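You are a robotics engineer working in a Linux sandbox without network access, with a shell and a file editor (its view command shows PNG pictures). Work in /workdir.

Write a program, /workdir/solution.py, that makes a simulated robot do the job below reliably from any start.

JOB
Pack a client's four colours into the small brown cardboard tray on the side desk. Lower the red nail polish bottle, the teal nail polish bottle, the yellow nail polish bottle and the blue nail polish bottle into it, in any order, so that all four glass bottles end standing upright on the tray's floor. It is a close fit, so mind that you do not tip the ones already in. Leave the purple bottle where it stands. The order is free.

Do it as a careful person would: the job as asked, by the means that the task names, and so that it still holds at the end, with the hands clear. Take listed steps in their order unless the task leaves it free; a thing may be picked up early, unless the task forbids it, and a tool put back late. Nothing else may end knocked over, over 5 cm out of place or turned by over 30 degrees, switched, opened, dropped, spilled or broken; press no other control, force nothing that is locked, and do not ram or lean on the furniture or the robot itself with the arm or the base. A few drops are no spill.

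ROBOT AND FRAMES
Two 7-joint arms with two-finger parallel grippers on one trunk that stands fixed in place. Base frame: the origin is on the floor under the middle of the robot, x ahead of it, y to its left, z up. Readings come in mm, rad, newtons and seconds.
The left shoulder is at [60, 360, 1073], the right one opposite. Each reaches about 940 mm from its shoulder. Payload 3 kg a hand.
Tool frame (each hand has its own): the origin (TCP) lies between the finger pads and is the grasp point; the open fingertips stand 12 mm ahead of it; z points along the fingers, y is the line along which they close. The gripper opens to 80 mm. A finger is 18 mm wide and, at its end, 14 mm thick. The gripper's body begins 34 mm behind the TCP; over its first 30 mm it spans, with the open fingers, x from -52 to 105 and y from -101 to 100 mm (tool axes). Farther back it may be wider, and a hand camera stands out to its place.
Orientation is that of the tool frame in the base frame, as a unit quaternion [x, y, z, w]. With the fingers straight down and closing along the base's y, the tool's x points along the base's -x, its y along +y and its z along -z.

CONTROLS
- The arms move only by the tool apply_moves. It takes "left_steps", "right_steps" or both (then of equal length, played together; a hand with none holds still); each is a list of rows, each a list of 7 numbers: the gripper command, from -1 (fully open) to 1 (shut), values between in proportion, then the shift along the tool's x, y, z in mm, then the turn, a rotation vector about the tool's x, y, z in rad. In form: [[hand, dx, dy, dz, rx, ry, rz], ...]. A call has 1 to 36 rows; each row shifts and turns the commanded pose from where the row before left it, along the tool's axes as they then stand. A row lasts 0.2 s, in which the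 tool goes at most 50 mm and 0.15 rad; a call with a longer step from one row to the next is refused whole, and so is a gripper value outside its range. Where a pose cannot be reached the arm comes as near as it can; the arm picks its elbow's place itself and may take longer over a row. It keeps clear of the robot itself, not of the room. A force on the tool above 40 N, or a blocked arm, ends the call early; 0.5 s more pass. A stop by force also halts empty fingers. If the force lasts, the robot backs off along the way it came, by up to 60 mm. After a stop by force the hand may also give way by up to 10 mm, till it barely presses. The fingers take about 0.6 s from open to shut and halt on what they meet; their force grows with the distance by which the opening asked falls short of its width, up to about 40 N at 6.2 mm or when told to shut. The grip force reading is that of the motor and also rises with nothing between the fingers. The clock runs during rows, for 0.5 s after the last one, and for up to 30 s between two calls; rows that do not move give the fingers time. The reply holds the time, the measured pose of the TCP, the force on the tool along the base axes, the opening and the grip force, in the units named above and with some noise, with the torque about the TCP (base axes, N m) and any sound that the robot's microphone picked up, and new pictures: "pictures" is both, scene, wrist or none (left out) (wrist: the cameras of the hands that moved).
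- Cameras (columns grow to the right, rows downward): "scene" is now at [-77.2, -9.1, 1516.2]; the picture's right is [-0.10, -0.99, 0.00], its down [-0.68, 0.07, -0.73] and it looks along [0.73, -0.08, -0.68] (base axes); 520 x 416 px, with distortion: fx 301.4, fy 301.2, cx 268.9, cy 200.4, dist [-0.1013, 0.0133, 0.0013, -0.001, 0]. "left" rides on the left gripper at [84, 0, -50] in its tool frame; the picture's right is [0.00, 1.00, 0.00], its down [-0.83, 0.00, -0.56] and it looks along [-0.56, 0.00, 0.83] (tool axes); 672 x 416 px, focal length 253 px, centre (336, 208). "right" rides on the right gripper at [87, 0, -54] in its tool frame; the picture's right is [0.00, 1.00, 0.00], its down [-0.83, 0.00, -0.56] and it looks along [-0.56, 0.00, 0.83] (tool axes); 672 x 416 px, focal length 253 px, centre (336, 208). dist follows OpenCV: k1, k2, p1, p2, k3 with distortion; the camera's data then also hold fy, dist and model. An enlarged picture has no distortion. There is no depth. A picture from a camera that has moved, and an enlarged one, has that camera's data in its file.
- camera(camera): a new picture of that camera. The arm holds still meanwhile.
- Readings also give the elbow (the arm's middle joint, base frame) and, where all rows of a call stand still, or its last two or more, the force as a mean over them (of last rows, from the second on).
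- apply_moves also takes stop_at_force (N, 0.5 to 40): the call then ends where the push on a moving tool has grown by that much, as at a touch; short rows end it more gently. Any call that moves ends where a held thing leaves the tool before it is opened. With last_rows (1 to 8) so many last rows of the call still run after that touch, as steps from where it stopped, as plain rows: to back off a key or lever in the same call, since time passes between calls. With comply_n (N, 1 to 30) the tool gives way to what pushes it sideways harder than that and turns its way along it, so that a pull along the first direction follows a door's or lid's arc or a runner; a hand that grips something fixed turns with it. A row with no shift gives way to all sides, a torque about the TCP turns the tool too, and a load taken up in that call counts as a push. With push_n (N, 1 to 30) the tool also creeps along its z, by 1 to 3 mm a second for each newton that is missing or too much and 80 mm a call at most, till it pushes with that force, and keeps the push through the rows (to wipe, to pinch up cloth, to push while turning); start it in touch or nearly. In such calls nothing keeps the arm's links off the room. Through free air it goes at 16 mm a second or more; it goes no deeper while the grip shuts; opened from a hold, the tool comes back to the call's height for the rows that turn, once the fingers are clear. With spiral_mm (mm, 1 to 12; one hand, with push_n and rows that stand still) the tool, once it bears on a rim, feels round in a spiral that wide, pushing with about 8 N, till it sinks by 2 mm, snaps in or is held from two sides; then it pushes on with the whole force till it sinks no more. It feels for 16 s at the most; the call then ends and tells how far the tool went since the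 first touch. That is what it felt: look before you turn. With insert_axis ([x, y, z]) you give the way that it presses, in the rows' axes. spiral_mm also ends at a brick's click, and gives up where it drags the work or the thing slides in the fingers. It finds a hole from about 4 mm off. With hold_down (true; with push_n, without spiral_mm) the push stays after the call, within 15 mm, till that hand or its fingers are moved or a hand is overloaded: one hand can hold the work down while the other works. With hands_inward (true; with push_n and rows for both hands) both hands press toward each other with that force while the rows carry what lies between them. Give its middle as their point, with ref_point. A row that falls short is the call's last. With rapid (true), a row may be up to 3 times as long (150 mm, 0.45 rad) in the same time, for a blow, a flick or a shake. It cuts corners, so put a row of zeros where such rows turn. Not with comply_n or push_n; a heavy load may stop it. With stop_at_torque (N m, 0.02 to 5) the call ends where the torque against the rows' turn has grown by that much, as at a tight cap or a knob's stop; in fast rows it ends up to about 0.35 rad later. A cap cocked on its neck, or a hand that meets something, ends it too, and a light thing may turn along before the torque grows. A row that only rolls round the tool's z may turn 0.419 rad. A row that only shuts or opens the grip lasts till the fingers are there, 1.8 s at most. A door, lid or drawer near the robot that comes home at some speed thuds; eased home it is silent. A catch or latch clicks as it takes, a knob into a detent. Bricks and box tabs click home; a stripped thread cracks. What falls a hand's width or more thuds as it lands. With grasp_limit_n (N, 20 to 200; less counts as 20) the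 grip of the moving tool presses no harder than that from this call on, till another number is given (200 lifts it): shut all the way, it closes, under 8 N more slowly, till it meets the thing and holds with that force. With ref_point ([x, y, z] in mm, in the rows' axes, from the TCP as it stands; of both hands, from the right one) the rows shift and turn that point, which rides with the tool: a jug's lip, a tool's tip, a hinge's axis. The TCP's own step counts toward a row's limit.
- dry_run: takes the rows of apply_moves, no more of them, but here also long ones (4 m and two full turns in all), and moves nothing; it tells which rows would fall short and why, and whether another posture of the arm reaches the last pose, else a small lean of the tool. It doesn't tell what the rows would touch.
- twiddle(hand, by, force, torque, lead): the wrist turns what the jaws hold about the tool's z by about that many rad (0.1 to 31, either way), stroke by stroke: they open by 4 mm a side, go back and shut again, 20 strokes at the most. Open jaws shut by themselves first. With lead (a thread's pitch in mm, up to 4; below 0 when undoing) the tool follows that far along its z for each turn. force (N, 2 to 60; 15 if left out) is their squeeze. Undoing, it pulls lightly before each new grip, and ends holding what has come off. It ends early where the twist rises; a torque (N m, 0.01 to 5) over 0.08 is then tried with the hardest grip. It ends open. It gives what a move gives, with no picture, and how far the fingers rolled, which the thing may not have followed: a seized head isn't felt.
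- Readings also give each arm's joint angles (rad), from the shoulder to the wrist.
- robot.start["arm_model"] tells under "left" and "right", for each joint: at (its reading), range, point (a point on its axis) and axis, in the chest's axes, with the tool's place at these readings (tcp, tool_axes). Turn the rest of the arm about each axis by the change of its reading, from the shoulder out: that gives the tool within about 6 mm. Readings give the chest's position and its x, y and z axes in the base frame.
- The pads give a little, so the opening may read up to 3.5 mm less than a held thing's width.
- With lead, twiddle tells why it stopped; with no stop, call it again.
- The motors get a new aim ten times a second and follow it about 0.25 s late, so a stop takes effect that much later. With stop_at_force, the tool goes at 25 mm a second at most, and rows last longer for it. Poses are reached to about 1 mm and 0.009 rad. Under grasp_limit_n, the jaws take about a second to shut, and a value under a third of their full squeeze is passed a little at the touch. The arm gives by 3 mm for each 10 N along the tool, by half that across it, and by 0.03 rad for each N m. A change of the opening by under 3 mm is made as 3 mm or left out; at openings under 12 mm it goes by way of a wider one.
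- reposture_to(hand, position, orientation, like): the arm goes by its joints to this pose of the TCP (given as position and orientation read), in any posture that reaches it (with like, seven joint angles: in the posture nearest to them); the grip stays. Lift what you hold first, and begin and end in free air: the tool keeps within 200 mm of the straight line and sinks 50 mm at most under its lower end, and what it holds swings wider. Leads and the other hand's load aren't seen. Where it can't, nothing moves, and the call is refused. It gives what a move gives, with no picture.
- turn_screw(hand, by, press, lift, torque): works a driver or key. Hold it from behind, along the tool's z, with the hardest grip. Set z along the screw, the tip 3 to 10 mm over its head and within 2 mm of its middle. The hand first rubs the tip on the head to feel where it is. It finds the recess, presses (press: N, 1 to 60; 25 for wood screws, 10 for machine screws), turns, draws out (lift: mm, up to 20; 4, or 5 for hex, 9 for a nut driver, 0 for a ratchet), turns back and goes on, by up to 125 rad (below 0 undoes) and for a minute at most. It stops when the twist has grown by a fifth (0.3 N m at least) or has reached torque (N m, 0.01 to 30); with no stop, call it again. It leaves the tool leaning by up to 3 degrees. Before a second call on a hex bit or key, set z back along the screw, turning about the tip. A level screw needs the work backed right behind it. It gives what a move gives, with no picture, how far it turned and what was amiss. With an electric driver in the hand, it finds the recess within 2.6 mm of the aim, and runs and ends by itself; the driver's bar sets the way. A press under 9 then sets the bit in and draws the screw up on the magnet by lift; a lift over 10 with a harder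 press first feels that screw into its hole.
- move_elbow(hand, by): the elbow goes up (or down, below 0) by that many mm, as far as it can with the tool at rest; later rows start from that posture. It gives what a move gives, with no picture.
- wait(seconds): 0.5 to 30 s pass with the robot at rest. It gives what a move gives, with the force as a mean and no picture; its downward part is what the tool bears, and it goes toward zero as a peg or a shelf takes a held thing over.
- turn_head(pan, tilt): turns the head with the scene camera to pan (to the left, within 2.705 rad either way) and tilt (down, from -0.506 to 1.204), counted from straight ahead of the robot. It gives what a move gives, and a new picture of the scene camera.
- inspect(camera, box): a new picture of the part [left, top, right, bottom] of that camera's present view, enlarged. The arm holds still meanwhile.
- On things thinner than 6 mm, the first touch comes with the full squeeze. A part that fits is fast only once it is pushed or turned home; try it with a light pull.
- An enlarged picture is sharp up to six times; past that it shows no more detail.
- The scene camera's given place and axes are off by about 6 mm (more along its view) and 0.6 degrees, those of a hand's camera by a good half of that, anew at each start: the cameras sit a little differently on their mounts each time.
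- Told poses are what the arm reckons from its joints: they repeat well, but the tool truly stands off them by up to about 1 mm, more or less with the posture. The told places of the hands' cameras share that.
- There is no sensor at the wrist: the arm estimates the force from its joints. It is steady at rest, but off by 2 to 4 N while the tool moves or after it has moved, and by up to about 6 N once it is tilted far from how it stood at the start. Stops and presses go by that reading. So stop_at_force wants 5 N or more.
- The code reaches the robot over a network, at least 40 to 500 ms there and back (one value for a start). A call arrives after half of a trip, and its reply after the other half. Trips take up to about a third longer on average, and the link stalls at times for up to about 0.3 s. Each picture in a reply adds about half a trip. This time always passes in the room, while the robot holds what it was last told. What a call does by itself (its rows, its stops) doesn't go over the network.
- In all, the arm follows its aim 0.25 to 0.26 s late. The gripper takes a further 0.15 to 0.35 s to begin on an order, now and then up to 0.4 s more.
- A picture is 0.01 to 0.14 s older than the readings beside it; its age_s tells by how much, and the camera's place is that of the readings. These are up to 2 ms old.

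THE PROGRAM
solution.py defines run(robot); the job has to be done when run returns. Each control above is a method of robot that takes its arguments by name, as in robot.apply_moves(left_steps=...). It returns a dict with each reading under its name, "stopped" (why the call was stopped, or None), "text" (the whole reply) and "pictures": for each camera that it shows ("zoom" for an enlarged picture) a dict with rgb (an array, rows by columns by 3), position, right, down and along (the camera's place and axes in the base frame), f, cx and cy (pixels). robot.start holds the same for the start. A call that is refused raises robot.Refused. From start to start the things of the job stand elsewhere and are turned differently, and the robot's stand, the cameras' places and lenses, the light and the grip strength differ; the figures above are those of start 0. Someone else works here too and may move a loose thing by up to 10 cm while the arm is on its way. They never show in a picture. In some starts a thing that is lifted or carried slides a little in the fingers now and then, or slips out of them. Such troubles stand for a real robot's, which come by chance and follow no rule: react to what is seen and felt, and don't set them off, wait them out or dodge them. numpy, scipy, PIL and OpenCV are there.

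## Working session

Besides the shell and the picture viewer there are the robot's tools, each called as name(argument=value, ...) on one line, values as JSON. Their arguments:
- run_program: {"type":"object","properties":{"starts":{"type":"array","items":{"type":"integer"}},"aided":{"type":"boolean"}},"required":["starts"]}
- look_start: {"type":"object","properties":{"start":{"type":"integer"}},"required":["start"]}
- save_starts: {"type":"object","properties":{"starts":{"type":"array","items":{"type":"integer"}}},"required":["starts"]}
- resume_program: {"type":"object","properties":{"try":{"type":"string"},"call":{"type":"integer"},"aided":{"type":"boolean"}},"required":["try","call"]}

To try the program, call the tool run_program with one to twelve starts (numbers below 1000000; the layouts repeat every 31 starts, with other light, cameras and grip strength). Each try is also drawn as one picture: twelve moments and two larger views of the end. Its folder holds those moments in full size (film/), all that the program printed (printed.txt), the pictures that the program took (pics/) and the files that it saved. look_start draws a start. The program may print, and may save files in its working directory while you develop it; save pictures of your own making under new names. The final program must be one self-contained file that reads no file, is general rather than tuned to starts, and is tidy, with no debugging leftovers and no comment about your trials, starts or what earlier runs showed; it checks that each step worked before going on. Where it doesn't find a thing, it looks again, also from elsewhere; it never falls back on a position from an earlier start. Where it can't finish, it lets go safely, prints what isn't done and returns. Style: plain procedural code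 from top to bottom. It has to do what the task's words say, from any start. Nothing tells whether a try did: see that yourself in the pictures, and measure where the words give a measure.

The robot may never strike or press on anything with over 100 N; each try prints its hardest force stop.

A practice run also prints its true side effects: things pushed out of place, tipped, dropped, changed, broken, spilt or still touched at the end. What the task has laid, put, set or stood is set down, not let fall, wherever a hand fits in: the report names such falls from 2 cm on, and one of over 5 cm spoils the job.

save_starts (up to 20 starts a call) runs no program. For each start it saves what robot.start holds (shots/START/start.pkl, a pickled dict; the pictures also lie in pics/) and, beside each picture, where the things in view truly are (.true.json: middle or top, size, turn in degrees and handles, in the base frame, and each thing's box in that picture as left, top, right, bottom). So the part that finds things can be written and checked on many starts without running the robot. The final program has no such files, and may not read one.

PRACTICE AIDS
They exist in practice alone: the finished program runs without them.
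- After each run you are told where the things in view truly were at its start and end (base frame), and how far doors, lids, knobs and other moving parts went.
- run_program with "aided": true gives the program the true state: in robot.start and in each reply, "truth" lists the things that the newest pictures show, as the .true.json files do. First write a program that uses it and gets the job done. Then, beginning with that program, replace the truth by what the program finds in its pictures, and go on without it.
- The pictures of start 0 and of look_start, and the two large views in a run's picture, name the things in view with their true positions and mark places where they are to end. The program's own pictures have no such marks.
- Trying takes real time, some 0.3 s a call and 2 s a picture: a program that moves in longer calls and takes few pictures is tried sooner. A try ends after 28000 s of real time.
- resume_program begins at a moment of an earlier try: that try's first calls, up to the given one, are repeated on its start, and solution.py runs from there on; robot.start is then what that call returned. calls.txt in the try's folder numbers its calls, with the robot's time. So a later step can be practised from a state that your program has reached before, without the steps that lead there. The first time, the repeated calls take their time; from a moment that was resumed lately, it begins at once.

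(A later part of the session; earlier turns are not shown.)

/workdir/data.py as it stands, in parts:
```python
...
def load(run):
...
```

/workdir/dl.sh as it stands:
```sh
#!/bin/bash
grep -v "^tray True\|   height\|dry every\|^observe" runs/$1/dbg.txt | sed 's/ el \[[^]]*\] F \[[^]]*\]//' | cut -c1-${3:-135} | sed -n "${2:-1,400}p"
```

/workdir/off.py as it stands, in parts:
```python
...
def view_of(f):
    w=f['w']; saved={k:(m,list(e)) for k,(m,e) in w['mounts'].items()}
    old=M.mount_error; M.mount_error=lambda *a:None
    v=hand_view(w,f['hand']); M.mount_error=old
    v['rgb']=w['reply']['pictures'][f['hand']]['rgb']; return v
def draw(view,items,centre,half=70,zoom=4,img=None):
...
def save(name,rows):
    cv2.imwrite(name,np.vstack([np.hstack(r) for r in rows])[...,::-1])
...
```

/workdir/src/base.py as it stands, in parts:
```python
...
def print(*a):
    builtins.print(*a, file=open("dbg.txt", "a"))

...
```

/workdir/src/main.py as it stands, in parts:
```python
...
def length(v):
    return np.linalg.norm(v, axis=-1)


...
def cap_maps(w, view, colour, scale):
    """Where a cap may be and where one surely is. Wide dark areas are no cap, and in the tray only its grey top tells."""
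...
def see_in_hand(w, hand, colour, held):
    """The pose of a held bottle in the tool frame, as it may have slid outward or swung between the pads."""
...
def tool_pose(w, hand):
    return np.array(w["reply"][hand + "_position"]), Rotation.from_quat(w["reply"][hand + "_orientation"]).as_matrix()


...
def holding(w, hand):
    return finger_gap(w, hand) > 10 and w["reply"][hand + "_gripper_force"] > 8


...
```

View /workdir/runs/015_start22/film.png

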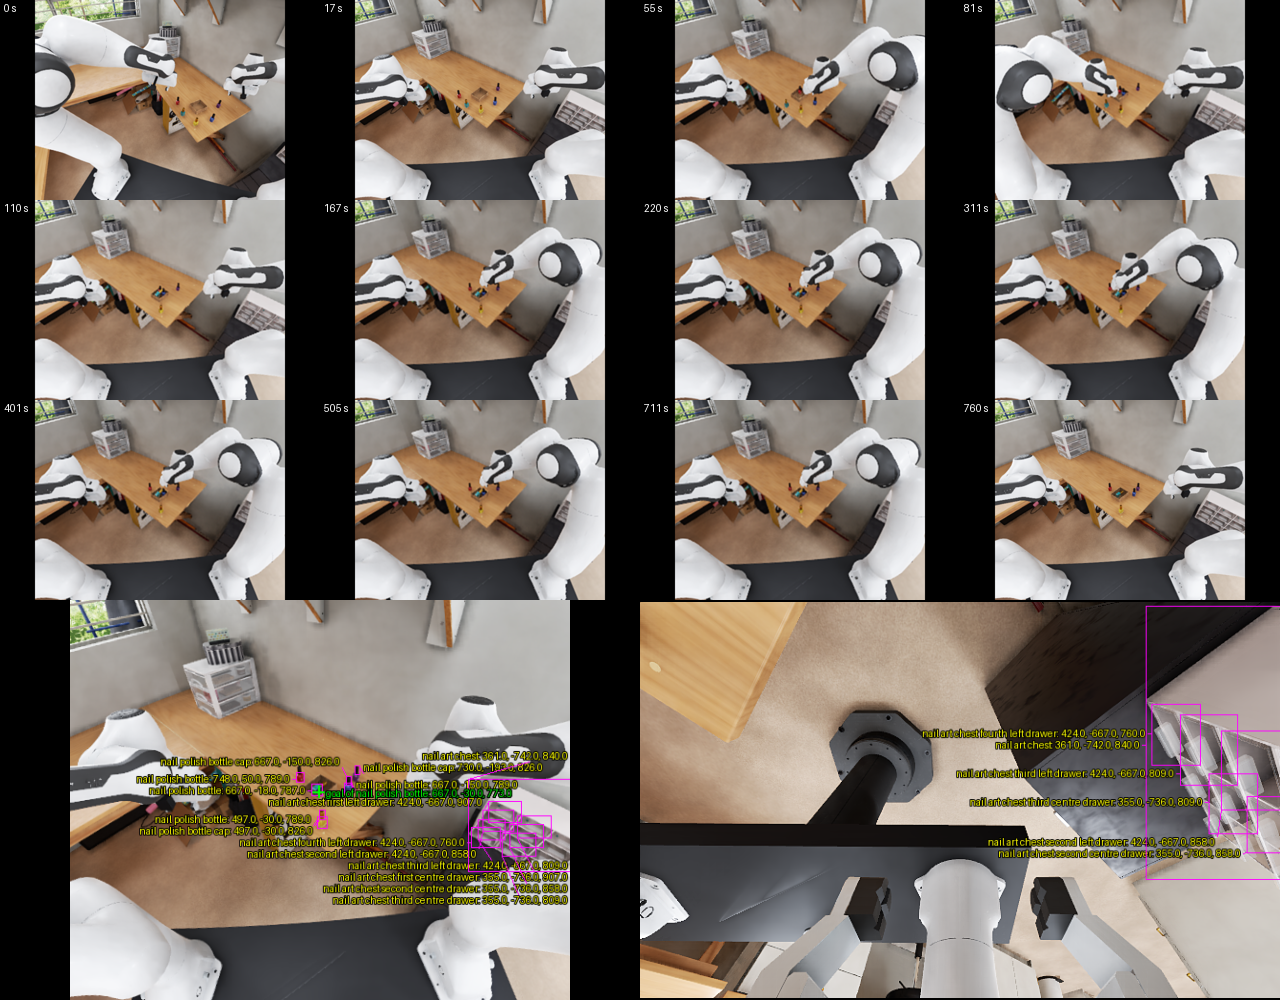

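```bash
cd /workdir; grep -n "" runs/015_start22/dbg.txt | sed 's/ el \[[^]]*\] F \[[^]]*\]//' | cut -c1-150 | sed -n '88,175p'; echo ...; tail -60 runs/015_start22/dbg.txt | sed 's/ el \[[^]]*\] F \[[^]]*\]//' | cut -c1-150 | grep -v "^tray True"
```

```text
88:  #40 t=93.1 left rows 3 p [654.4, 8.9, 900.9] gap 0.0  
89:  #41 wait
90:  #42 t=96.5 left rows 3 p [628.8, 63.7, 919.8] gap 69.9  PIC
91:  #43 t=98.2 left rows 3 p [594.9, 2.8, 919.8] gap 69.9  PIC
92:tray True [668.4 -30.6 770. ] -44.5
93:tray True [668.2 -30.  770. ] -44.0
94:observe 2 focus None doubtful  3.0s
95:      red [703.9 -36.5 792. ] tilt 0 head 0 | err [ 1.9 -0.5  0. ] tilt 0 yaw -58.0
96:      teal [662.2 -12.4 807.9] tilt 83 head -56 | err [-1.8  2.6 12.9] tilt 58 yaw -59.0
97:      blue [672.2 -64.3 792. ] tilt 0 head 0 | err [ 1.2 -1.3  0. ] tilt 0 yaw -40.0
98:PLAN ('red', 'right', None, (58.0, 0.0), '[748.2  50.  789. ] tilt 0 head 0', [(7, 14), (1, 14)]) 5.0s
99:  #44 t=110.1 left rows 12 p [399.6, 360.1, 1012.3] gap 59.8  
100:  #45 dry every row is in reach
101:  #46 t=113.6 right rows 14 p [702.5, -35.8, 900.9] gap 34.3  PIC
102:tray True [668.6 -30.  770. ] -44.5
103:observe 1 focus red doubtful  0.2s
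104:      red [702.6 -35.6 792. ] tilt 0 head 0 | err [0.6 0.4 0. ] tilt 0 yaw -58.0
105:  #47 t=115.5 right rows 2 p [702.9, -36.1, 877.5] gap 34.3  
106:  #48 t=118.3 right rows 11 p [702.8, -35.7, 830.3] gap 34.3  PIC
107:  #49 t=120.2 right rows 1 p [702.9, -35.6, 831.5] gap 15.9  
108:   height 59.5
109:  #50 t=121.6 right rows 4 p [701.6, -35.3, 887.3] gap 15.9  PIC
110:in hand red [701.1 -35.5 848.1] tilt 0 head -0 | err [0.1 0.5 0.1] tilt 0 yaw -58.0 grip at 58.2
111:tray True [668.4 -30.2 770. ] -44.5
112:observe 1 focus None doubtful  0.1s
113:   height 62.0
114:  #51 t=123.9 right rows 6 p [748.6, 50.5, 890.5] gap 15.9  PIC
115:in hand red [748.2  50.1 851.5] tilt 0 head 10 | err [1.2 0.1 0.5] tilt 0 yaw -48.0 grip at 58.0
116:tray True [668.4 -30.2 770. ] -44.5
117:observe 1 focus None doubtful  0.1s
118:  #52 t=127.5 right rows 13 p [748.9, 50.1, 831.4] gap 15.9  
119:  #53 t=129.4 right rows 5 p [749.0, 50.0, 828.6] gap 15.9 stopped in row 5 (right hand): the force on the tool changed by as much as was asked; t
120:touch 0.6
121:  #54 t=131.0 right rows 3 p [748.9, 50.0, 828.6] gap 26.0  
122:  #55 t=132.7 right rows 5 p [748.8, 50.5, 901.5] gap 26.0  PIC
123:observe 1 focus None doubtful  0.1s
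124:  #56 t=134.5 right rows 3 p [688.5, 56.1, 920.6] gap 70.5  PIC
125:  #57 t=136.8 right rows 3 p [723.5, -5.3, 918.9] gap 70.5  PIC
126:tray True [668.2 -29.7 770. ] -45.5
127:tray True [667.9 -29.3 770. ] -45.5
128:observe 2 focus None doubtful {'blue'} 3.8s
129:      red [748.8  50.3 789. ] tilt 0 head 0 | err [0.8 0.3 0. ] tilt 0 yaw -48.0
130:      teal [658.4 -14.9 785.5] tilt 90 head -82 | err [-4.6  1.1 -9.5] tilt 57 yaw -60.0
131:      purple [ 730.5 -189.9  789. ] tilt 0 head 0 | err [0.5 3.1 0. ] tilt 0 yaw -45.0
132:  #58 t=143.0 right rows 5 p [611.9, -57.3, 919.9] gap 70.5  PIC
133:  #59 t=145.4 right rows 3 p [647.7, -119.5, 921.0] gap 70.5  PIC
134:tray True [667.7 -29.5 770. ] -45.5
135:tray True [667.7 -29.5 770. ] -45.0
136:observe 2 focus None doubtful  2.6s
137:      blue [670.1 -63.8 792. ] tilt 0 head 0 | err [ 0.1 -0.8  0. ] tilt 0 yaw -40.0
138:      purple [ 730.4 -192.4  789. ] tilt 0 head 0 | err [0.4 0.6 0. ] tilt 0 yaw -45.0
139:PLAN ('blue', 'right', None, (58.0, 0.0), '[ 667.7 -149.5  789. ] tilt 0 head 0', [(6, 7), (-1, 7)]) 4.6s
140:  #60 dry every row is in reach
141:  #61 t=154.8 right rows 3 p [669.0, -63.7, 900.3] gap 34.3  PIC
142:tray True [667.7 -29.8 770. ] -45.5
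143:observe 1 focus blue doubtful {'blue'} 0.4s
144:  #62 t=157.0 right rows 3 p [610.5, -58.5, 919.8] gap 70.5  PIC
145:  #63 t=158.6 right rows 3 p [645.7, -118.7, 920.8] gap 70.5  PIC
146:tray True [667.5 -30.  770. ] -45.5
147:tray True [667.7 -29.8 770. ] -45.5
148:observe 2 focus None doubtful  2.8s
149:      blue [670.1 -63.6 792. ] tilt 0 head 0 | err [ 0.1 -0.6  0. ] tilt 0 yaw -40.0
150:      purple [ 730.1 -192.   789. ] tilt 0 head 0 | err [0.1 1.  0. ] tilt 0 yaw -45.0
151:PLAN ('blue', 'right', None, (58.0, 0.0), '[ 667.7 -149.8  789. ] tilt 0 head 0', [(6, 7), (-1, 7)]) 4.5s
152:  #64 dry every row is in reach
153:  #65 t=168.3 right rows 3 p [669.5, -63.1, 899.7] gap 34.3  PIC
154:tray True [667.7 -29.8 770. ] -45.5
155:observe 1 focus blue doubtful {'blue'} 0.4s
156:  #66 t=170.6 right rows 3 p [609.9, -57.9, 921.0] gap 70.5  PIC
157:  #67 t=172.2 right rows 3 p [645.8, -118.6, 920.4] gap 70.5  PIC
158:tray True [667.7 -29.8 770. ] -45.5
159:tray True [667.7 -29.8 770. ] -45.0
160:observe 2 focus None doubtful  2.7s
161:      blue [670.1 -63.5 792. ] tilt 0 head 0 | err [ 0.1 -0.5  0. ] tilt 0 yaw -40.0
162:      purple [ 730.3 -191.9  789. ] tilt 0 head 0 | err [0.3 1.1 0. ] tilt 0 yaw -45.0
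163:PLAN ('blue', 'right', None, (58.0, 0.0), '[ 667.7 -149.8  789. ] tilt 0 head 0', [(6, 7), (-1, 7)]) 4.6s
164:  #68 dry every row is in reach
165:  #69 t=181.6 right rows 3 p [669.4, -63.3, 900.7] gap 34.3  PIC
166:tray True [667.7 -29.8 770. ] -45.5
167:observe 1 focus blue doubtful {'blue'} 0.5s
168:  #70 t=183.9 right rows 3 p [610.5, -57.3, 920.1] gap 70.5  PIC
169:  #71 t=185.7 right rows 3 p [645.0, -118.7, 919.5] gap 70.5  PIC
170:tray True [667.7 -29.8 770. ] -45.5
171:tray True [667.7 -29.8 770. ] -45.0
172:observe 2 focus None doubtful  2.8s
173:      blue [670.  -63.8 792. ] tilt 0 head 0 | err [-0.  -0.8  0. ] tilt 0 yaw -40.0
174:      purple [ 730.4 -192.3  789. ] tilt 0 head 0 | err [0.4 0.7 0. ] tilt 0 yaw -45.0
175:PLAN ('blue', 'right', None, (58.0, 0.0), '[ 667.7 -149.8  789. ] tilt 0 head 0', [(6, 7), (-1, 7)]) 4.2s
...
PLAN ('blue', 'right', None, (58.0, 0.0), '[ 667.3 -149.8  789. ] tilt 0 head 0', [(6, 7), (-1, 7)]) 3.6s
  #212 dry every row is in reach
  #213 t=697.6 right rows 3 p [669.5, -63.4, 900.5] gap 34.3  PIC
observe 1 focus blue doubtful {'blue'} 0.5s
  #214 t=700.0 right rows 3 p [610.2, -58.3, 919.8] gap 70.5  PIC
  #215 t=701.7 right rows 3 p [645.3, -118.4, 919.6] gap 70.5  PIC
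observe 2 focus None doubtful  3.1s
      blue [670.2 -63.7 792. ] tilt 0 head 0 | err [ 0.2 -0.7  0. ] tilt 0 yaw -40.0
      purple [ 730.4 -191.9  789. ] tilt 0 head 0 | err [0.4 1.1 0. ] tilt 0 yaw -45.0
PLAN ('blue', 'right', None, (58.0, 0.0), '[ 667.7 -149.8  789. ] tilt 0 head 0', [(6, 7), (-1, 7)]) 5.1s
  #216 dry every row is in reach
  #217 t=713.2 right rows 3 p [670.1, -64.0, 901.2] gap 34.3  PIC
observe 1 focus blue doubtful {'blue'} 0.5s
  #218 t=715.7 right rows 3 p [610.3, -58.0, 919.8] gap 70.5  PIC
  #219 t=718.1 right rows 3 p [644.6, -118.0, 920.7] gap 70.5  PIC
observe 2 focus None doubtful  2.5s
      blue [669.9 -63.9 792. ] tilt 0 head 0 | err [-0.1 -0.9  0. ] tilt 0 yaw -40.0
      purple [ 730.2 -192.   789. ] tilt 0 head 0 | err [0.2 1.  0. ] tilt 0 yaw -45.0
PLAN ('blue', 'right', None, (58.0, 0.0), '[ 667.7 -149.8  789. ] tilt 0 head 0', [(6, 7), (-1, 7)]) 3.8s
  #220 dry every row is in reach
  #221 t=726.8 right rows 3 p [669.9, -64.4, 900.2] gap 34.3  PIC
observe 1 focus blue doubtful  0.2s
      blue [670.6 -63.2 792. ] tilt 0 head 0 | err [ 0.6 -0.2  0. ] tilt 0 yaw -40.0
  #222 t=728.7 right rows 2 p [670.6, -62.7, 876.2] gap 34.3  
  #223 t=731.6 right rows 11 p [670.5, -63.5, 831.1] gap 34.3  PIC
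  #224 t=733.5 right rows 1 p [670.4, -63.5, 831.1] gap 16.1  
   height 47.0
  #225 t=734.7 right rows 3 p [670.1, -63.9, 874.9] gap 16.1  PIC
in hand blue [670.5 -63.8 834.9] tilt 0 head 0 | err [ 0.5  0.2 -1.1] tilt 0 yaw -40.0 grip at 59.0
observe 1 focus None doubtful {'teal'} 0.4s
      teal [662.  -18.2 785.5] tilt 90 head -41 | err [-5.  -0.2 -1.5] tilt 90 yaw 144.0
   height 47.0
  #226 t=737.4 right rows 6 p [668.1, -149.8, 875.8] gap 16.1  PIC
in hand blue [ 668.2 -149.6  835.8] tilt 0 head 0 | err [ 0.2 -0.6 -1.2] tilt 1 yaw -40.0 grip at 59.0
observe 1 focus None doubtful {'teal'} 0.2s
  #227 t=740.7 right rows 10 p [667.8, -149.5, 832.2] gap 16.1  
  #228 t=742.4 right rows 5 p [667.5, -149.9, 828.0] gap 16.1  
  #229 t=743.4 right rows 2 p [667.1, -149.7, 828.0] gap 16.1  
touch -1.0
  #230 t=744.8 right rows 3 p [667.0, -149.9, 827.1] gap 26.3  
  #231 t=746.5 right rows 5 p [667.3, -149.8, 900.9] gap 26.3  PIC
observe 1 focus None doubtful {'teal'} 0.3s
  #232 t=749.2 right rows 6 p [587.2, -0.3, 919.7] gap 69.7  PIC
  #233 t=751.1 right rows 3 p [622.6, -59.8, 919.9] gap 69.7  PIC
observe 2 focus None doubtful  4.9s
      teal [667.8 -20.8 785.5] tilt 90 head -46 | err [ 0.8 -2.8 -1.5] tilt 90 yaw 144.0
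      blue [ 666.7 -148.9  789. ] tilt 0 head 0 | err [-0.3  1.1  0. ] tilt 0 yaw -40.0
      purple [ 729.9 -192.1  789. ] tilt 0 head 0 | err [-0.1  0.9  0. ] tilt 0 yaw -45.0
  #234 t=759.7 right rows 11 p [399.4, -361.1, 1010.0] gap 59.8  
```

```bash
cd /workdir; cat show.py; cat mkf.py; cat off.py
```

```text
from off import *
run,colour=sys.argv[1:3]; ns=[int(x) for x in sys.argv[3:]]
rows=[]
for f in pickle.load(open(f'v/F_{run}.pkl','rb')):
    if f['n'] in ns:
        v=view_of(f); w=f['w']; tp=w['bottles'][colour]
        fit=fit_resting(w,[v],colour,tp)
        print(f['n'],fit['good'],round(fit['shows'],2),fit['shares'].round(2),round(apart(fit['pose'],tp),1), judge(w,[v],colour,tp)['shares'].round(2))
        c=tp[0]+38*tp[1][:,2]; sc=v['f']/length(c-v['eye']); z=2 if sc>2.2 else 3; half=165//z
        may,sure=cap_maps(w,v,colour,sc)
        rows.append([draw(v,[(colour,fit['pose'],(255,0,0)),(colour,tp,(0,255,0))],c,half,z),draw(v,[],c,half,z,v['maps'][colour]),draw(v,[],c,half,z,may)])
rows=[[cv2.resize(i,(330,330)) for i in r] for r in rows]
save('v/a.png',rows)
from off import *
import os
for run in sys.argv[1:]:
    F=frames(run); pickle.dump(F,open('v/F_'+os.path.basename(run)+'.pkl','wb')); print(run,len(F))
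"""offline harness: views of logged runs made by main.py's own functions"""
import sys, pickle, glob, json, numpy as np, cv2
sys.path.insert(0, 'src')
import main as M
from main import *
from data import OFF, tray0
from scipy.optimize import linear_sum_assignment
def true_pose(b):
    a=(b['k']-b['c'])/np.linalg.norm(b['k']-b['c']); R=turned(UP*np.radians(b['yaw']+90))
    if b['tilt']>2: ax=np.cross(UP,a); R=turned(ax/(np.linalg.norm(ax)+1e-9)*np.arccos(a[2]))@R
    else: a=UP
    return b['c']-19*a,R
def frames(run):
    """yields dict(n, w (truth state), view, hand, reply)"""
    s=int(run.split('start')[1]); T=tray0(s)
    th={c:dict(c=T+[*d,19],yaw=-45,tilt=0,k=T+[*d,56]) for c,d in OFF.items()}
    tray=(T.astype(float),turned(UP*np.radians(-45)))
    mounts={}
    log=pickle.load(open(run+'/log.pkl','rb'))
    out=[]
    for i,item in enumerate(log):
        r=item[-1]; n=item[0] if len(item)==3 else i
        truth=r.get('truth',[])
        seen=[t for t in truth if t['name']=='nail polish bottle']; caps=[t for t in truth if t['name']=='nail polish bottle cap']
        for t in truth:
            if t['name']=='trinket tray' and 'top' in t: tray=(np.array([*t['top'][:2],770.]),turned(UP*np.radians(t['yaw'])))
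        names=list(th); now=set()
        if seen:
            C=np.array([[np.sqrt(np.linalg.norm(np.array(t['centre'])-th[c]['c']))+1000*((min(t['size'])<26)!=(c in('teal','yellow'))) for c in names] for t in seen])
            for a,j in zip(*linear_sum_assignment(C)):
                t=seen[a]; b=dict(c=np.array(t['centre'],float),yaw=t['yaw'],tilt=t['tilt']); b['k']=b['c']+[0,0,37]
                if t['tilt']>2 and caps:
                    k=min(caps,key=lambda k:abs(np.linalg.norm(k['centre']-b['c'])-37)); b['k']=np.array(k['centre'],float)
                th[names[j]]=b; now.add(names[j])
        for name,p in r['pictures'].items():
            if name not in SIDE or name+'_finger_gap' not in r: continue
            w=dict(reply=r,mounts=mounts,tray=tray,bottles={c:true_pose(b) for c,b in th.items()},doubtful=set(),hand=name,desk=[])
            w['ruled out']=[]
            v=hand_view(w,name)
            out.append(dict(run=run,n=n,w=w,hand=name,seen=now))
    return out
def view_of(f):
    w=f['w']; saved={k:(m,list(e)) for k,(m,e) in w['mounts'].items()}
    old=M.mount_error; M.mount_error=lambda *a:None
    v=hand_view(w,f['hand']); M.mount_error=old
    v['rgb']=w['reply']['pictures'][f['hand']]['rgb']; return v
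def draw(view,items,centre,half=70,zoom=4,img=None):
    img=view['rgb'] if img is None else img
    c=project(view,centre).round().astype(int); x0,y0=c-half
    Mx=np.array([[zoom,0,-x0*zoom+(zoom-1)/2],[0,zoom,-y0*zoom+(zoom-1)/2]],float)
    out=cv2.warpAffine(img,Mx,(2*half*zoom,2*half*zoom),flags=cv2.INTER_LINEAR)
    if out.ndim==2: out=np.dstack([(out*255).astype(np.uint8)]*3)
    out=np.ascontiguousarray(out)
    for colour,pose,col in items:
        for sh in SHAPES[colour][::2]:
            px=(project(view,placed(sh,pose))-[x0,y0])*zoom+(zoom-1)/2
            cv2.polylines(out,[cv2.convexHull(px.round().astype(np.int32))],True,col,1)
    return out
def save(name,rows):
    cv2.imwrite(name,np.vstack([np.hstack(r) for r in rows])[...,::-1])
def all_frames(pat='*'):
    return [f for p in sorted(glob.glob(f'v/F_{pat}.pkl')) for f in pickle.load(open(p,'rb'))]
def tint_of(rgb):
    log = np.log(cv2.GaussianBlur(rgb.astype(np.float32), (0, 0), 0.7) + 8)
    tint = np.dstack([log[..., 0] - log[..., 1], log[..., 2] - log[..., 1], log.mean(2)])
    wood = tint[(abs(tint[..., 0] - 0.3) < 0.2) & (abs(tint[..., 1] + 0.46) < 0.24)]
    return tint - np.median(wood[wood[:, 2] >= np.percentile(wood[:, 2], 40)], 0)
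```

```bash
cd /workdir; export OMP_NUM_THREADS=1; python mkf.py runs/015_start22; python show.py 015_start22 blue 61 65 221; cp v/a.png v/b.png;  python show.py 015_start22 teal 42 43 56 57
```

```text
runs/015_start22 153
61 False 1 [0.32 0.89 0.92] 0.9 [0.29 0.88 0.89]
65 False 1 [0.33 0.88 0.9 ] 0.7 [0.31 0.88 0.89]
221 True 1 [0.35 0.89 0.89] 0.5 [0.34 0.89 0.89]
42 False 0.53 [0.91 0.87 0.99] 2.9 [0.85 0.89 0.99]
43 True 0.85 [0.94 0.97 0.96] 1.6 [0.94 0.94 0.95]
56 True 0.93 [0.96 0.93 0.98] 2.4 [0.89 0.96 0.97]
57 True 1 [0.91 0.93 0.97] 2.8 [0.84 0.92 0.96]
```

View /workdir/v/b.png

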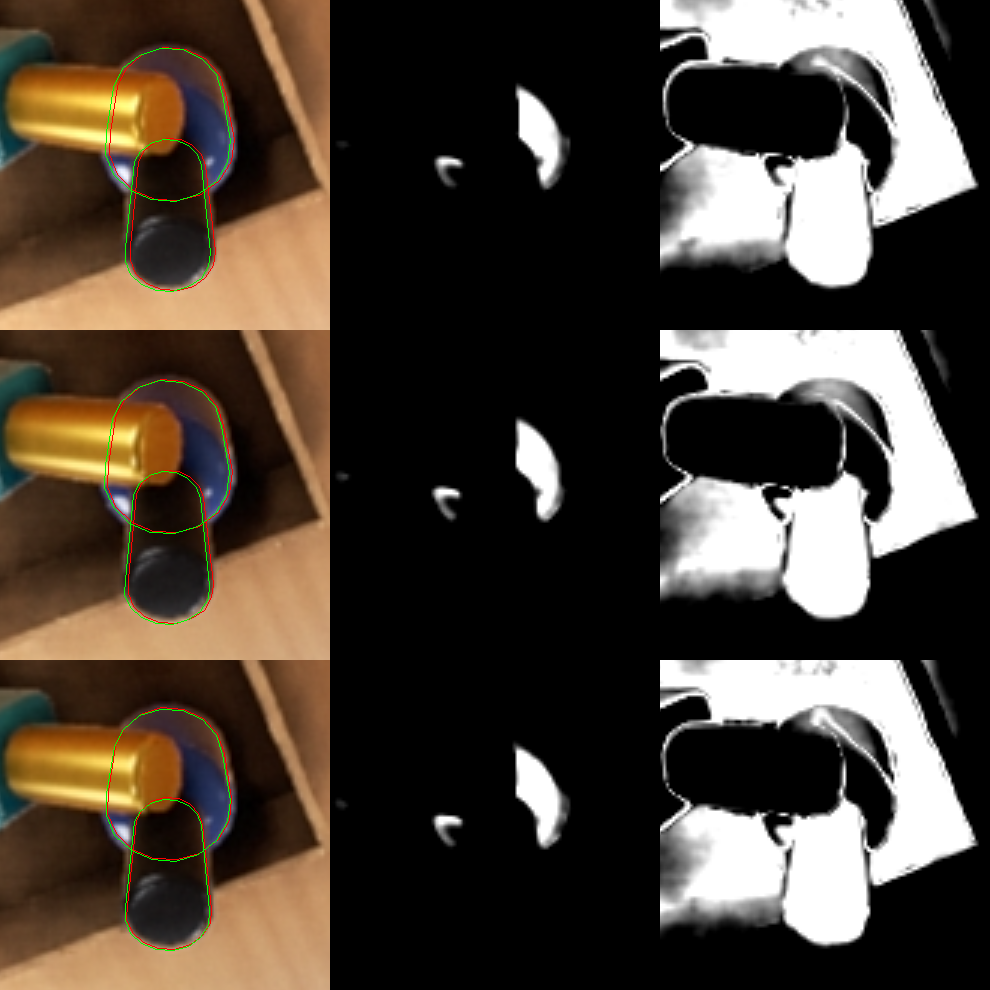

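View /workdir/v/a.png

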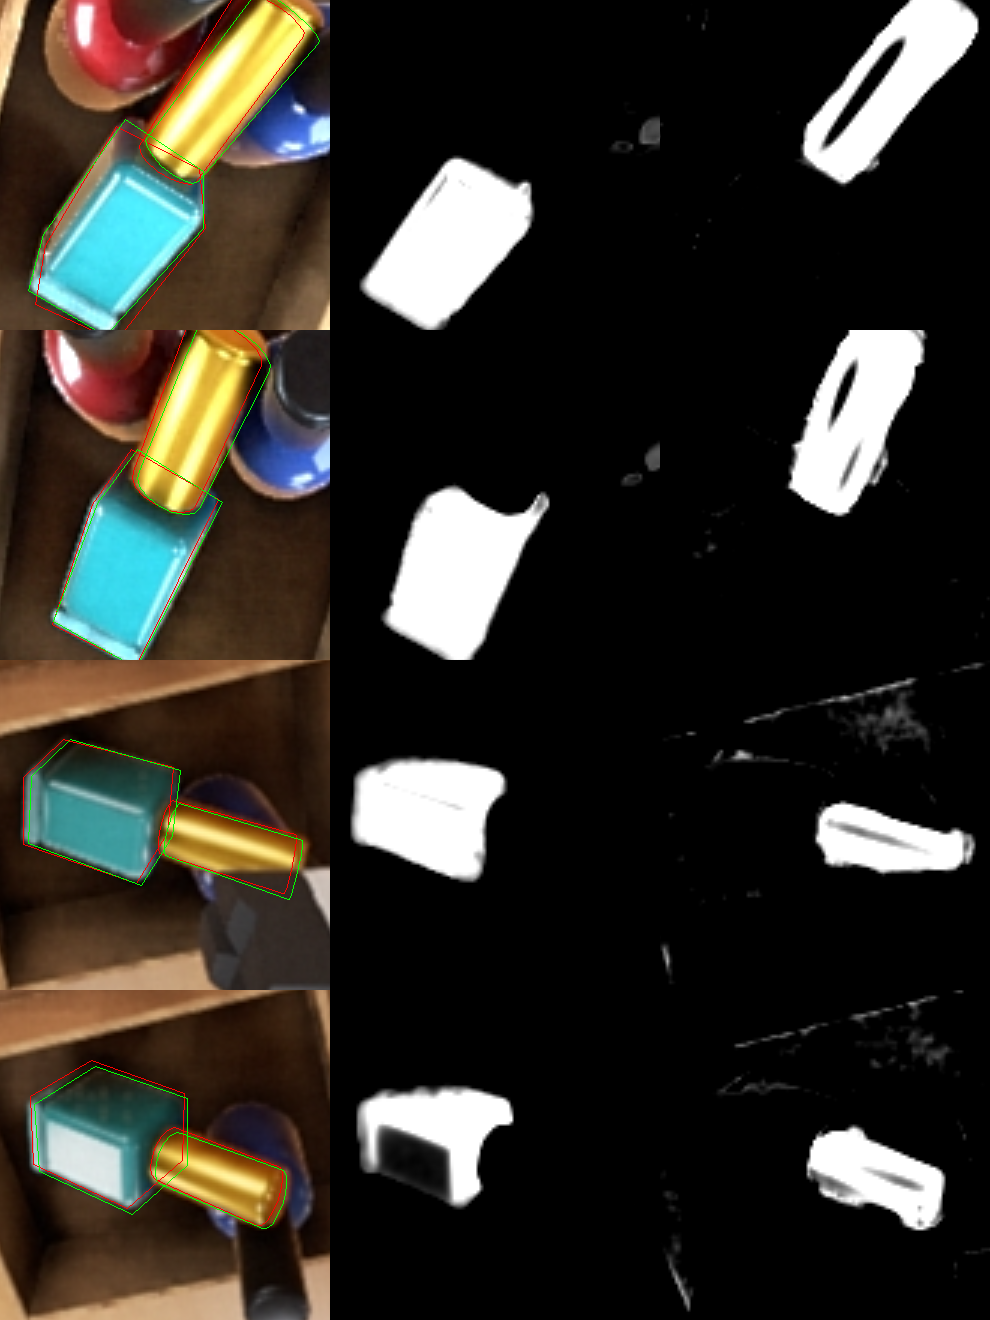

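```bash
cd /workdir; cat ev5.py; cat ev3b.py; ls v/F_* | wc -l; export OMP_NUM_THREADS=1; python mkf.py runs/015_start19 runs/015_start20; ./dl.sh 015_start19 | grep -v "^  #" | sed -n '9,60p' | cut -c1-120
```

```text
from off import *
from multiprocessing import Pool
def job(p):
    out=[]; F=pickle.load(open(p,'rb'))
    for f,g in zip(F,F[1:]):
        w=g['w']; h=g['hand']
        if f['hand']!=h or holding(w,h) or holding(f['w'],h): continue
        if max(apart(f['w']['bottles'][c],w['bottles'][c]) for c in COLOURS)>3: continue
        V=[view_of(f),view_of(g)]
        if length(V[0]['eye']-V[1]['eye'])<40: continue
        for c in COLOURS:
            b=w['bottles'][c]
            sh=[judge(w,[v],c,b)['shows'] for v in V]
            if max(sh)<.75 or min(sh)<.45: continue
            fit=search_bottle(w,V,c)
            out.append((f['run'],f['n'],c,in_tray(w,b[0]),bool(upright(b)),fit and bool(upright(fit['pose'])),fit and round(apart(fit['pose'],b),1)))
    return out
if __name__=='__main__':
    R=sum(Pool(2).map(job,sorted(glob.glob('v/F_%s.pkl'%(sys.argv[1:] or ['*'])[0]))),[]); print(len(R), np.percentile([r[-1] for r in R if r[-1] is not None],[50,90,100]))
    for r in R:
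        if r[4]!=r[5] or r[6]>4 or not r[4]: print(r)
import pickle,numpy as np,collections
for name in ('v/ev3_old.pkl','v/ev3.pkl'):
    R=pickle.load(open(name,'rb')); R=[r for r in R if not r['run'].endswith(('010_start8','010_start1'))]
    S=collections.defaultdict(list)
    for r in R: S[r['c'],r['tray'],bool(r['up'])].append([r['err'],*r['shares'],r['good'],r['dist']])
    for k in sorted(S):
        a=np.array(S[k]); n=a[a[:,5]<110]; print(k,len(a),'err',np.round(np.percentile(a[:,0],[50,90,100]),1),'near',np.round(np.percentile(n[:,0],[50,90,100]),1) if len(n) else '',*[np.round(np.percentile(a[:,i],[0,5]),2) for i in (1,2,3)],'bad',int((1-a[:,4]).sum()))
    print()
for r in R:
    if not r['good']: print(r['run'],r['n'],r['c'],r['tray'],r['up'],round(r['err'],1),np.round(r['shares'],2),round(r['shows'],2),round(r['dist']))
30
runs/015_start19 43
runs/015_start20 63
      purple [ 851.1 -314.7  789. ] tilt 0 head 0 | err [ 0.1 -1.7  0. ] tilt 0 yaw -45.0
SURVEY True [ 787.3 -151.6  770. ] ['red', 'teal', 'yellow', 'blue', 'purple']
PLAN ('red', 'right', 0, (58.0, 0.0), '[ 820.2 -155.5  792. ] tilt 0 head -45', [(-3, 21), (0, 21)]) 0.4s
      red [787.2  18.  789. ] tilt 0 head 0 | err [ 0.2 -1.   0. ] tilt 0 yaw -45.0
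in hand red [787.4  17.9 836.6] tilt 0 head -0 | err [-0.6 -1.1 -0.4] tilt 1 yaw -45.0 grip at 57.4
FORCED DROP 1 11
      red [ 794.5 -148.1  788. ] tilt 90 head -134 | err [-1.5 -2.1  0. ] tilt 90 yaw -45.0
      teal [681. -45. 789.] tilt 0 head 45 | err [0. 0. 0.] tilt 0 yaw -45.0
      yellow [ 617.9 -151.1  789. ] tilt 0 head 129 | err [ 0.9 -0.1  0. ] tilt 0 yaw -45.0
      purple [ 851.  -313.8  789. ] tilt 0 head 0 | err [-0.  -0.8  0. ] tilt 0 yaw -45.0
PLAN ('red', 'right', None, (58.0, 0.0), '[546.6 -32.7 785. ] tilt 90 head -150', [(149, 8), (184, 8)]) 2.6s
      red [ 796.6 -145.2  788. ] tilt 90 head -136 | err [0.6 0.8 0. ] tilt 90 yaw -45.0
in hand red [ 802.  -140.2  833.4] tilt 90 head -136 | err [7.  5.8 0.4] tilt 90 yaw -44.0 grip at 65.0
in hand red [546.7 -31.8 834.4] tilt 90 head -152 | err [9.7 3.2 0.4] tilt 91 yaw -60.0 grip at 65.0
touch 3.8
      red [538.8 -35.4 785. ] tilt 90 head -150 | err [-0.2 -1.4  0. ] tilt 90 yaw -60.0
      yellow [ 617.8 -152.   789. ] tilt 0 head 39 | err [ 0.8 -1.   0. ] tilt 0 yaw -45.0
PLAN ('red', 'left', None, (58.0, 0.0), '[545.7 -32.9 789. ] tilt 0 head 0', [(73, 41), (119, 49)]) 3.1s
      red [537.5 -35.2 785. ] tilt 90 head -150 | err [-1.5 -1.2  0. ] tilt 90 yaw -60.0
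in hand red [537.5 -36.1 800.1] tilt 92 head -150 | err [-0.5 -1.1  1.1] tilt 90 yaw -59.0 grip at 58.0
in hand red [545.7 -32.1 801.3] tilt 2 head -100 | err [-0.3  0.9  0.3] tilt 0 yaw -10.0 grip at 57.9
touch 3.5
      red [544.8 -36.  789. ] tilt 0 head 0 | err [-0.2 -1.   0. ] tilt 0 yaw -10.0
PLAN ('teal', 'right', 2, (58.0, 0.0), '[ 777.5 -119.5  792. ] tilt 0 head -46', [(1, 7), (-6, 7)]) 0.5s
      teal [681.4 -45.3 789. ] tilt 0 head 50 | err [ 0.4 -0.3  0. ] tilt 0 yaw -45.0
in hand teal [681.3 -44.8 836.4] tilt 1 head 47 | err [ 0.3 -0.8  0.4] tilt 0 yaw -45.0 grip at 57.6
in hand teal [ 781.5 -120.5  835.9] tilt 2 head 44 | err [ 1.5 -0.5 -0.1] tilt 1 yaw -46.0 grip at 57.6
touch 0.2
PLAN ('yellow', 'right', 0, (58.0, 0.0), '[ 818.3 -157.1  792. ] tilt 0 head -45', [(21, 7), (10, 7)]) 0.2s
      yellow [ 617.5 -151.6  789. ] tilt 0 head 44 | err [ 0.5 -0.6  0. ] tilt 0 yaw -45.0
in hand yellow [ 618.  -151.6  841.5] tilt 1 head 40 | err [ 0.  -0.6  0.5] tilt 1 yaw -46.0 grip at 57.6
in hand yellow [ 818.6 -156.2  841. ] tilt 2 head 44 | err [ 0.6 -0.2  0. ] tilt 0 yaw -39.0 grip at 57.7
touch 0.4
PLAN ('red', 'right', 3, (58.0, 0.0), '[ 752.8 -149.6  792. ] tilt 0 head -45', [(4, 7), (2, 7)]) 0.1s
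      red [545.6 -35.8 789. ] tilt 0 head 0 | err [ 0.6 -0.8  0. ] tilt 0 yaw -10.0
in hand red [545.6 -35.1 836.4] tilt 1 head 0 | err [-0.4 -0.1  0.4] tilt 1 yaw -10.0 grip at 57.6
in hand red [ 752.1 -150.   835.3] tilt 1 head -15 | err [0.1 0.  0.3] tilt 1 yaw -25.0 grip at 57.5
touch 0.7
PLAN ('blue', 'right', 1, (58.0, 0.0), '[ 788.8 -186.3  792. ] tilt 0 head -46', [(-1, 7), (9, 7)]) 0.1s
      blue [ 688.1 -264.7  789. ] tilt 0 head 0 | err [ 0.1 -0.7  0. ] tilt 0 yaw -45.0
in hand blue [ 688.7 -264.3  836.5] tilt 0 head 0 | err [-0.3 -0.3  0.5] tilt 0 yaw -45.0 grip at 57.0
in hand blue [ 789.  -187.1  836.7] tilt 1 head -6 | err [ 1.  -1.1  0.7] tilt 1 yaw -51.0 grip at 57.0
touch 0.4
PLAN None 0.0s
      red [ 750.6 -149.8  792. ] tilt 0 head 0 | err [-1.4 -1.8  0. ] tilt 0 yaw -26.0
      teal [ 780.2 -120.7  792. ] tilt 0 head 47 | err [ 0.2 -0.7  0. ] tilt 0 yaw -46.0
      yellow [ 818.  -157.8  792. ] tilt 0 head 51 | err [ 1.  -0.8  0. ] tilt 0 yaw -40.0
      blue [ 787.6 -187.5  792. ] tilt 0 head 0 | err [-0.4 -1.5  0. ] tilt 0 yaw -51.0
      purple [ 850.6 -314.4  789. ] tilt 0 head 0 | err [-0.4 -1.4  0. ] tilt 0 yaw -45.0
PLAN None 0.0s
```

```bash
cd /workdir; export OMP_NUM_THREADS=1; grep -n -B3 "in hand red" runs/015_start19/dbg.txt | grep "PIC" | cut -c1-60; cat ev4.py;  ./dl.sh 015_start20 | grep -v "^  #" | grep "red\|DROP" | cut -c1-120
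```

```text
33-  #16 t=44.3 right rows 4 p [787.5, 18.0, 875.0] gap 16.0
61-  #27 t=78.8 right rows 4 p [769.1, -172.4, 833.5] gap 15
66-  #28 t=85.6 right rows 26 p [506.1, -53.5, 834.2] gap 15
93-  #40 t=123.0 left rows 2 p [503.7, -55.5, 800.3] gap 16.
98-  #41 t=127.0 left rows 15 p [545.6, -32.2, 840.2] gap 16
174-  #75 t=204.4 right rows 4 p [545.1, -35.4, 875.0] gap 1
179-  #76 t=209.8 right rows 22 p [751.8, -150.4, 873.7] gap
from off import *
import collections
from multiprocessing import Pool
def job(p):
    out=[]; rng=np.random.default_rng(0)
    for f in pickle.load(open(p,'rb')):
        w=f['w']; h=f['hand']; p,R=tool_pose(w,h)
        if not holding(w,h): continue
        c=min(COLOURS,key=lambda c:length(grip_point(w['bottles'][c])-p)); b=w['bottles'][c]
        if length(grip_point(b)-p)>30: continue
        held=((b[0]-p)@R,R.T@b[1]); true=-held[0]@held[1][:,2]
        for slide in (0,7,14):
            if true-slide<56: guess=(held[0]-held[1][:,2]*0,held[1]) 
            guess=(held[0]+held[1][:,2]*slide+[rng.normal(0,.7),0,0],held[1])
            w2=dict(w,bottles=dict(w['bottles']))
            v,got=see_in_hand(w2,h,c,guess)
            out.append((f['run'],f['n'],c,slide,true,-got[0]@got[1][:,2]-true,*(w2['bottles'][c][0]-b[0])@R,np.degrees(np.arccos(min(1,got[1][:,2]@held[1][:,2])))))
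    return out
if __name__=='__main__':
    R=sum(Pool(2).map(job,sorted(glob.glob('v/F_*.pkl'))),[])
    for c in WANTED:
      for s in (0,7,14):
        a=np.array([r[5:] for r in R if r[2]==c and r[3]==s]); print(c,s,len(a),np.round(a.mean(0),1),np.round(a.std(0),1),np.round(abs(a).max(0),1))
    for r in R:
        if abs(r[5])>3 or abs(r[6])>3.5 or r[4]>61 and r[3]==0: print(r[:4],np.round(r[4:],1))
      red [778.4 207.7 789. ] tilt 0 head 0 | err [-18.6   4.7   0. ] tilt 0 yaw -45.0
      red [797.3 202.6 789. ] tilt 0 head 0 | err [ 0.3 -0.4  0. ] tilt 0 yaw -45.0
SURVEY True [797.8  33.4 770. ] ['red', 'teal', 'yellow', 'blue', 'purple']
PLAN ('red', 'left', 0, (58.0, 0.0), '[830.7  29.8 792. ] tilt 0 head -44', [(2, 21), (-1, 21)]) 0.4s
      red [797.1 202.4 789. ] tilt 0 head 0 | err [ 0.1 -0.6  0. ] tilt 0 yaw -45.0
in hand red [796.7 202.9 837.1] tilt 1 head 0 | err [-0.3 -0.1  1.1] tilt 1 yaw -45.0 grip at 56.7
FORCED DROP 1 33
      red [824.5 108.4 785. ] tilt 90 head 35 | err [ 0.5 -0.6  0. ] tilt 90 yaw -55.0
PLAN ('red', 'left', None, (58.0, 0.0), '[597.8 -87.3 785. ] tilt 90 head 150', [(52, 13), (191, 13)]) 2.6s
      red [824.1 108.7 785. ] tilt 90 head 35 | err [ 0.1 -0.3  0. ] tilt 90 yaw -55.0
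in hand red [825.1 107.9 833.8] tilt 90 head 35 | err [ 1.1 -0.1  0.8] tilt 90 yaw -56.0 grip at 57.7
in hand red [597.7 -86.4 835.1] tilt 91 head 150 | err [0.7 0.6 1.1] tilt 90 yaw 59.0 grip at 57.9
      red [598.3 -89.4 785. ] tilt 90 head 149 | err [ 0.3 -0.4  0. ] tilt 90 yaw 59.0
PLAN ('red', 'right', None, (58.0, 0.0), '[597.5 -86.9 789. ] tilt 0 head 0', [(60, 41), (117, 49)]) 3.0s
      red [598.7 -89.6 785. ] tilt 90 head 149 | err [ 0.7 -0.6  0. ] tilt 90 yaw 59.0
in hand red [598.4 -89.  800.4] tilt 92 head 149 | err [0.4 0.  1.4] tilt 90 yaw 59.0 grip at 57.0
in hand red [596.8 -87.4 800.9] tilt 2 head 90 | err [ 0.8 -2.4 -0.1] tilt 1 yaw 36.0 grip at 57.1
      red [595.5 -86.8 789. ] tilt 0 head 0 | err [ 0.5 -0.8  0. ] tilt 0 yaw 36.0
PLAN ('red', 'left', 0, (58.0, 0.0), '[830.2  28.6 792. ] tilt 0 head -44', [(10, 21), (-1, 21)]) 0.4s
      red [595.6 -86.  789. ] tilt 0 head 0 | err [ 0.6 -0.   0. ] tilt 0 yaw 36.0
in hand red [594.7 -85.5 836.8] tilt 1 head -0 | err [-0.3  0.5  0.8] tilt 0 yaw 36.0 grip at 56.9
      red [635.3 -44.8 785. ] tilt 90 head 65 | err [1.3 0.2 0. ] tilt 90 yaw -26.0
PLAN ('red', 'left', None, (20.0, -0.3), '[516.4 -47.  785. ] tilt 90 head 150', [(85, 31), (194, 31)]) 2.7s
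      red [635.3 -44.5 785. ] tilt 90 head 65 | err [1.3 0.5 0. ] tilt 90 yaw -26.0
in hand red [635.6 -45.7 799. ] tilt 90 head 47 | err [-0.4  0.3 -0. ] tilt 90 yaw -45.0 grip at 20.0
in hand red [516.  -45.5 799.6] tilt 90 head 150 | err [-1.  -0.5  2.6] tilt 94 yaw 39.0 grip at 18.6
      red [517.8 -50.6 785. ] tilt 90 head 149 | err [ 0.8 -0.6  0. ] tilt 90 yaw 59.0
PLAN ('red', 'right', None, (58.0, 0.0), '[517.1 -47.  789. ] tilt 0 head 0', [(69, 41), (114, 49)]) 3.0s
      red [517.9 -50.4 785. ] tilt 90 head 149 | err [ 0.9 -0.4  0. ] tilt 90 yaw 59.0
in hand red [517.1 -50.4 799.3] tilt 91 head 149 | err [ 0.1 -0.4  1.3] tilt 90 yaw 60.0 grip at 56.5
in hand red [517.3 -46.7 802.9] tilt 2 head 100 | err [ 0.3 -1.7 -0.1] tilt 0 yaw 82.0 grip at 56.2
      red [516.8 -44.1 789. ] tilt 0 head 0 | err [ 0.8 -0.1  0. ] tilt 0 yaw 82.0
PLAN ('red', 'right', 3, (58.0, 0.0), '[764.   36.4 792. ] tilt 0 head -45', [(5, 14), (14, 14)]) 0.1s
      red [516.7 -44.  789. ] tilt 0 head 0 | err [0.7 0.  0. ] tilt 0 yaw 82.0
in hand red [516.6 -44.1 836. ] tilt 0 head 0 | err [ 0.6 -0.1  1. ] tilt 0 yaw 82.0 grip at 57.4
in hand red [763.6  38.2 836.3] tilt 1 head -15 | err [-0.4 -0.8  0.3] tilt 0 yaw 67.0 grip at 57.7
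      red [763.7  36.6 792. ] tilt 0 head 0 | err [-1.3 -0.4  0. ] tilt 0 yaw 67.0
```

```bash
cd /workdir; export OMP_NUM_THREADS=1; cat > /tmp/s1.py <<'E'
import sys; sys.path.insert(0,'/workdir')
from off import *
rows=[]
for run,ns in (('015_start19',(27,28,40)),('015_start20',range(20,40))):
  for f in pickle.load(open(f'v/F_{run}.pkl','rb')):
    if f['n'] in ns and holding(f['w'],f['hand']) and len(rows)<4:
        v=view_of(f); w=f['w']; b=w['bottles']['red']; p,R=tool_pose(w,f['hand'])
        held=((b[0]-p)@R,R.T@b[1]); w2=dict(w,bottles=dict(w['bottles']))
        _,got=see_in_hand(w2,f['hand'],'red',held)
        print(f['n'],-held[0]@held[1][:,2],-got[0]@got[1][:,2])
        c=b[0]+30*b[1][:,2]; sc=v['f']/length(c-v['eye'])
        may,sure=cap_maps(w,v,'red',sc)
        rows.append([cv2.resize(i,(300,300)) for i in (draw(v,[('red',w2['bottles']['red'],(255,0,0)),('red',b,(0,255,0))],c,110,2),draw(v,[],c,110,2,v['maps']['red']),draw(v,[],c,110,2,may),draw(v,[],c,110,2,sure))])
save('v/a.png',rows)
E
python /tmp/s1.py
```

```text
27 55.981684656841836 59.488857044566046
28 55.01447853686847 56.7386557386023
40 58.959062175965705 58.04166816344158
25 58.50240436611728 58.37986590193133
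```

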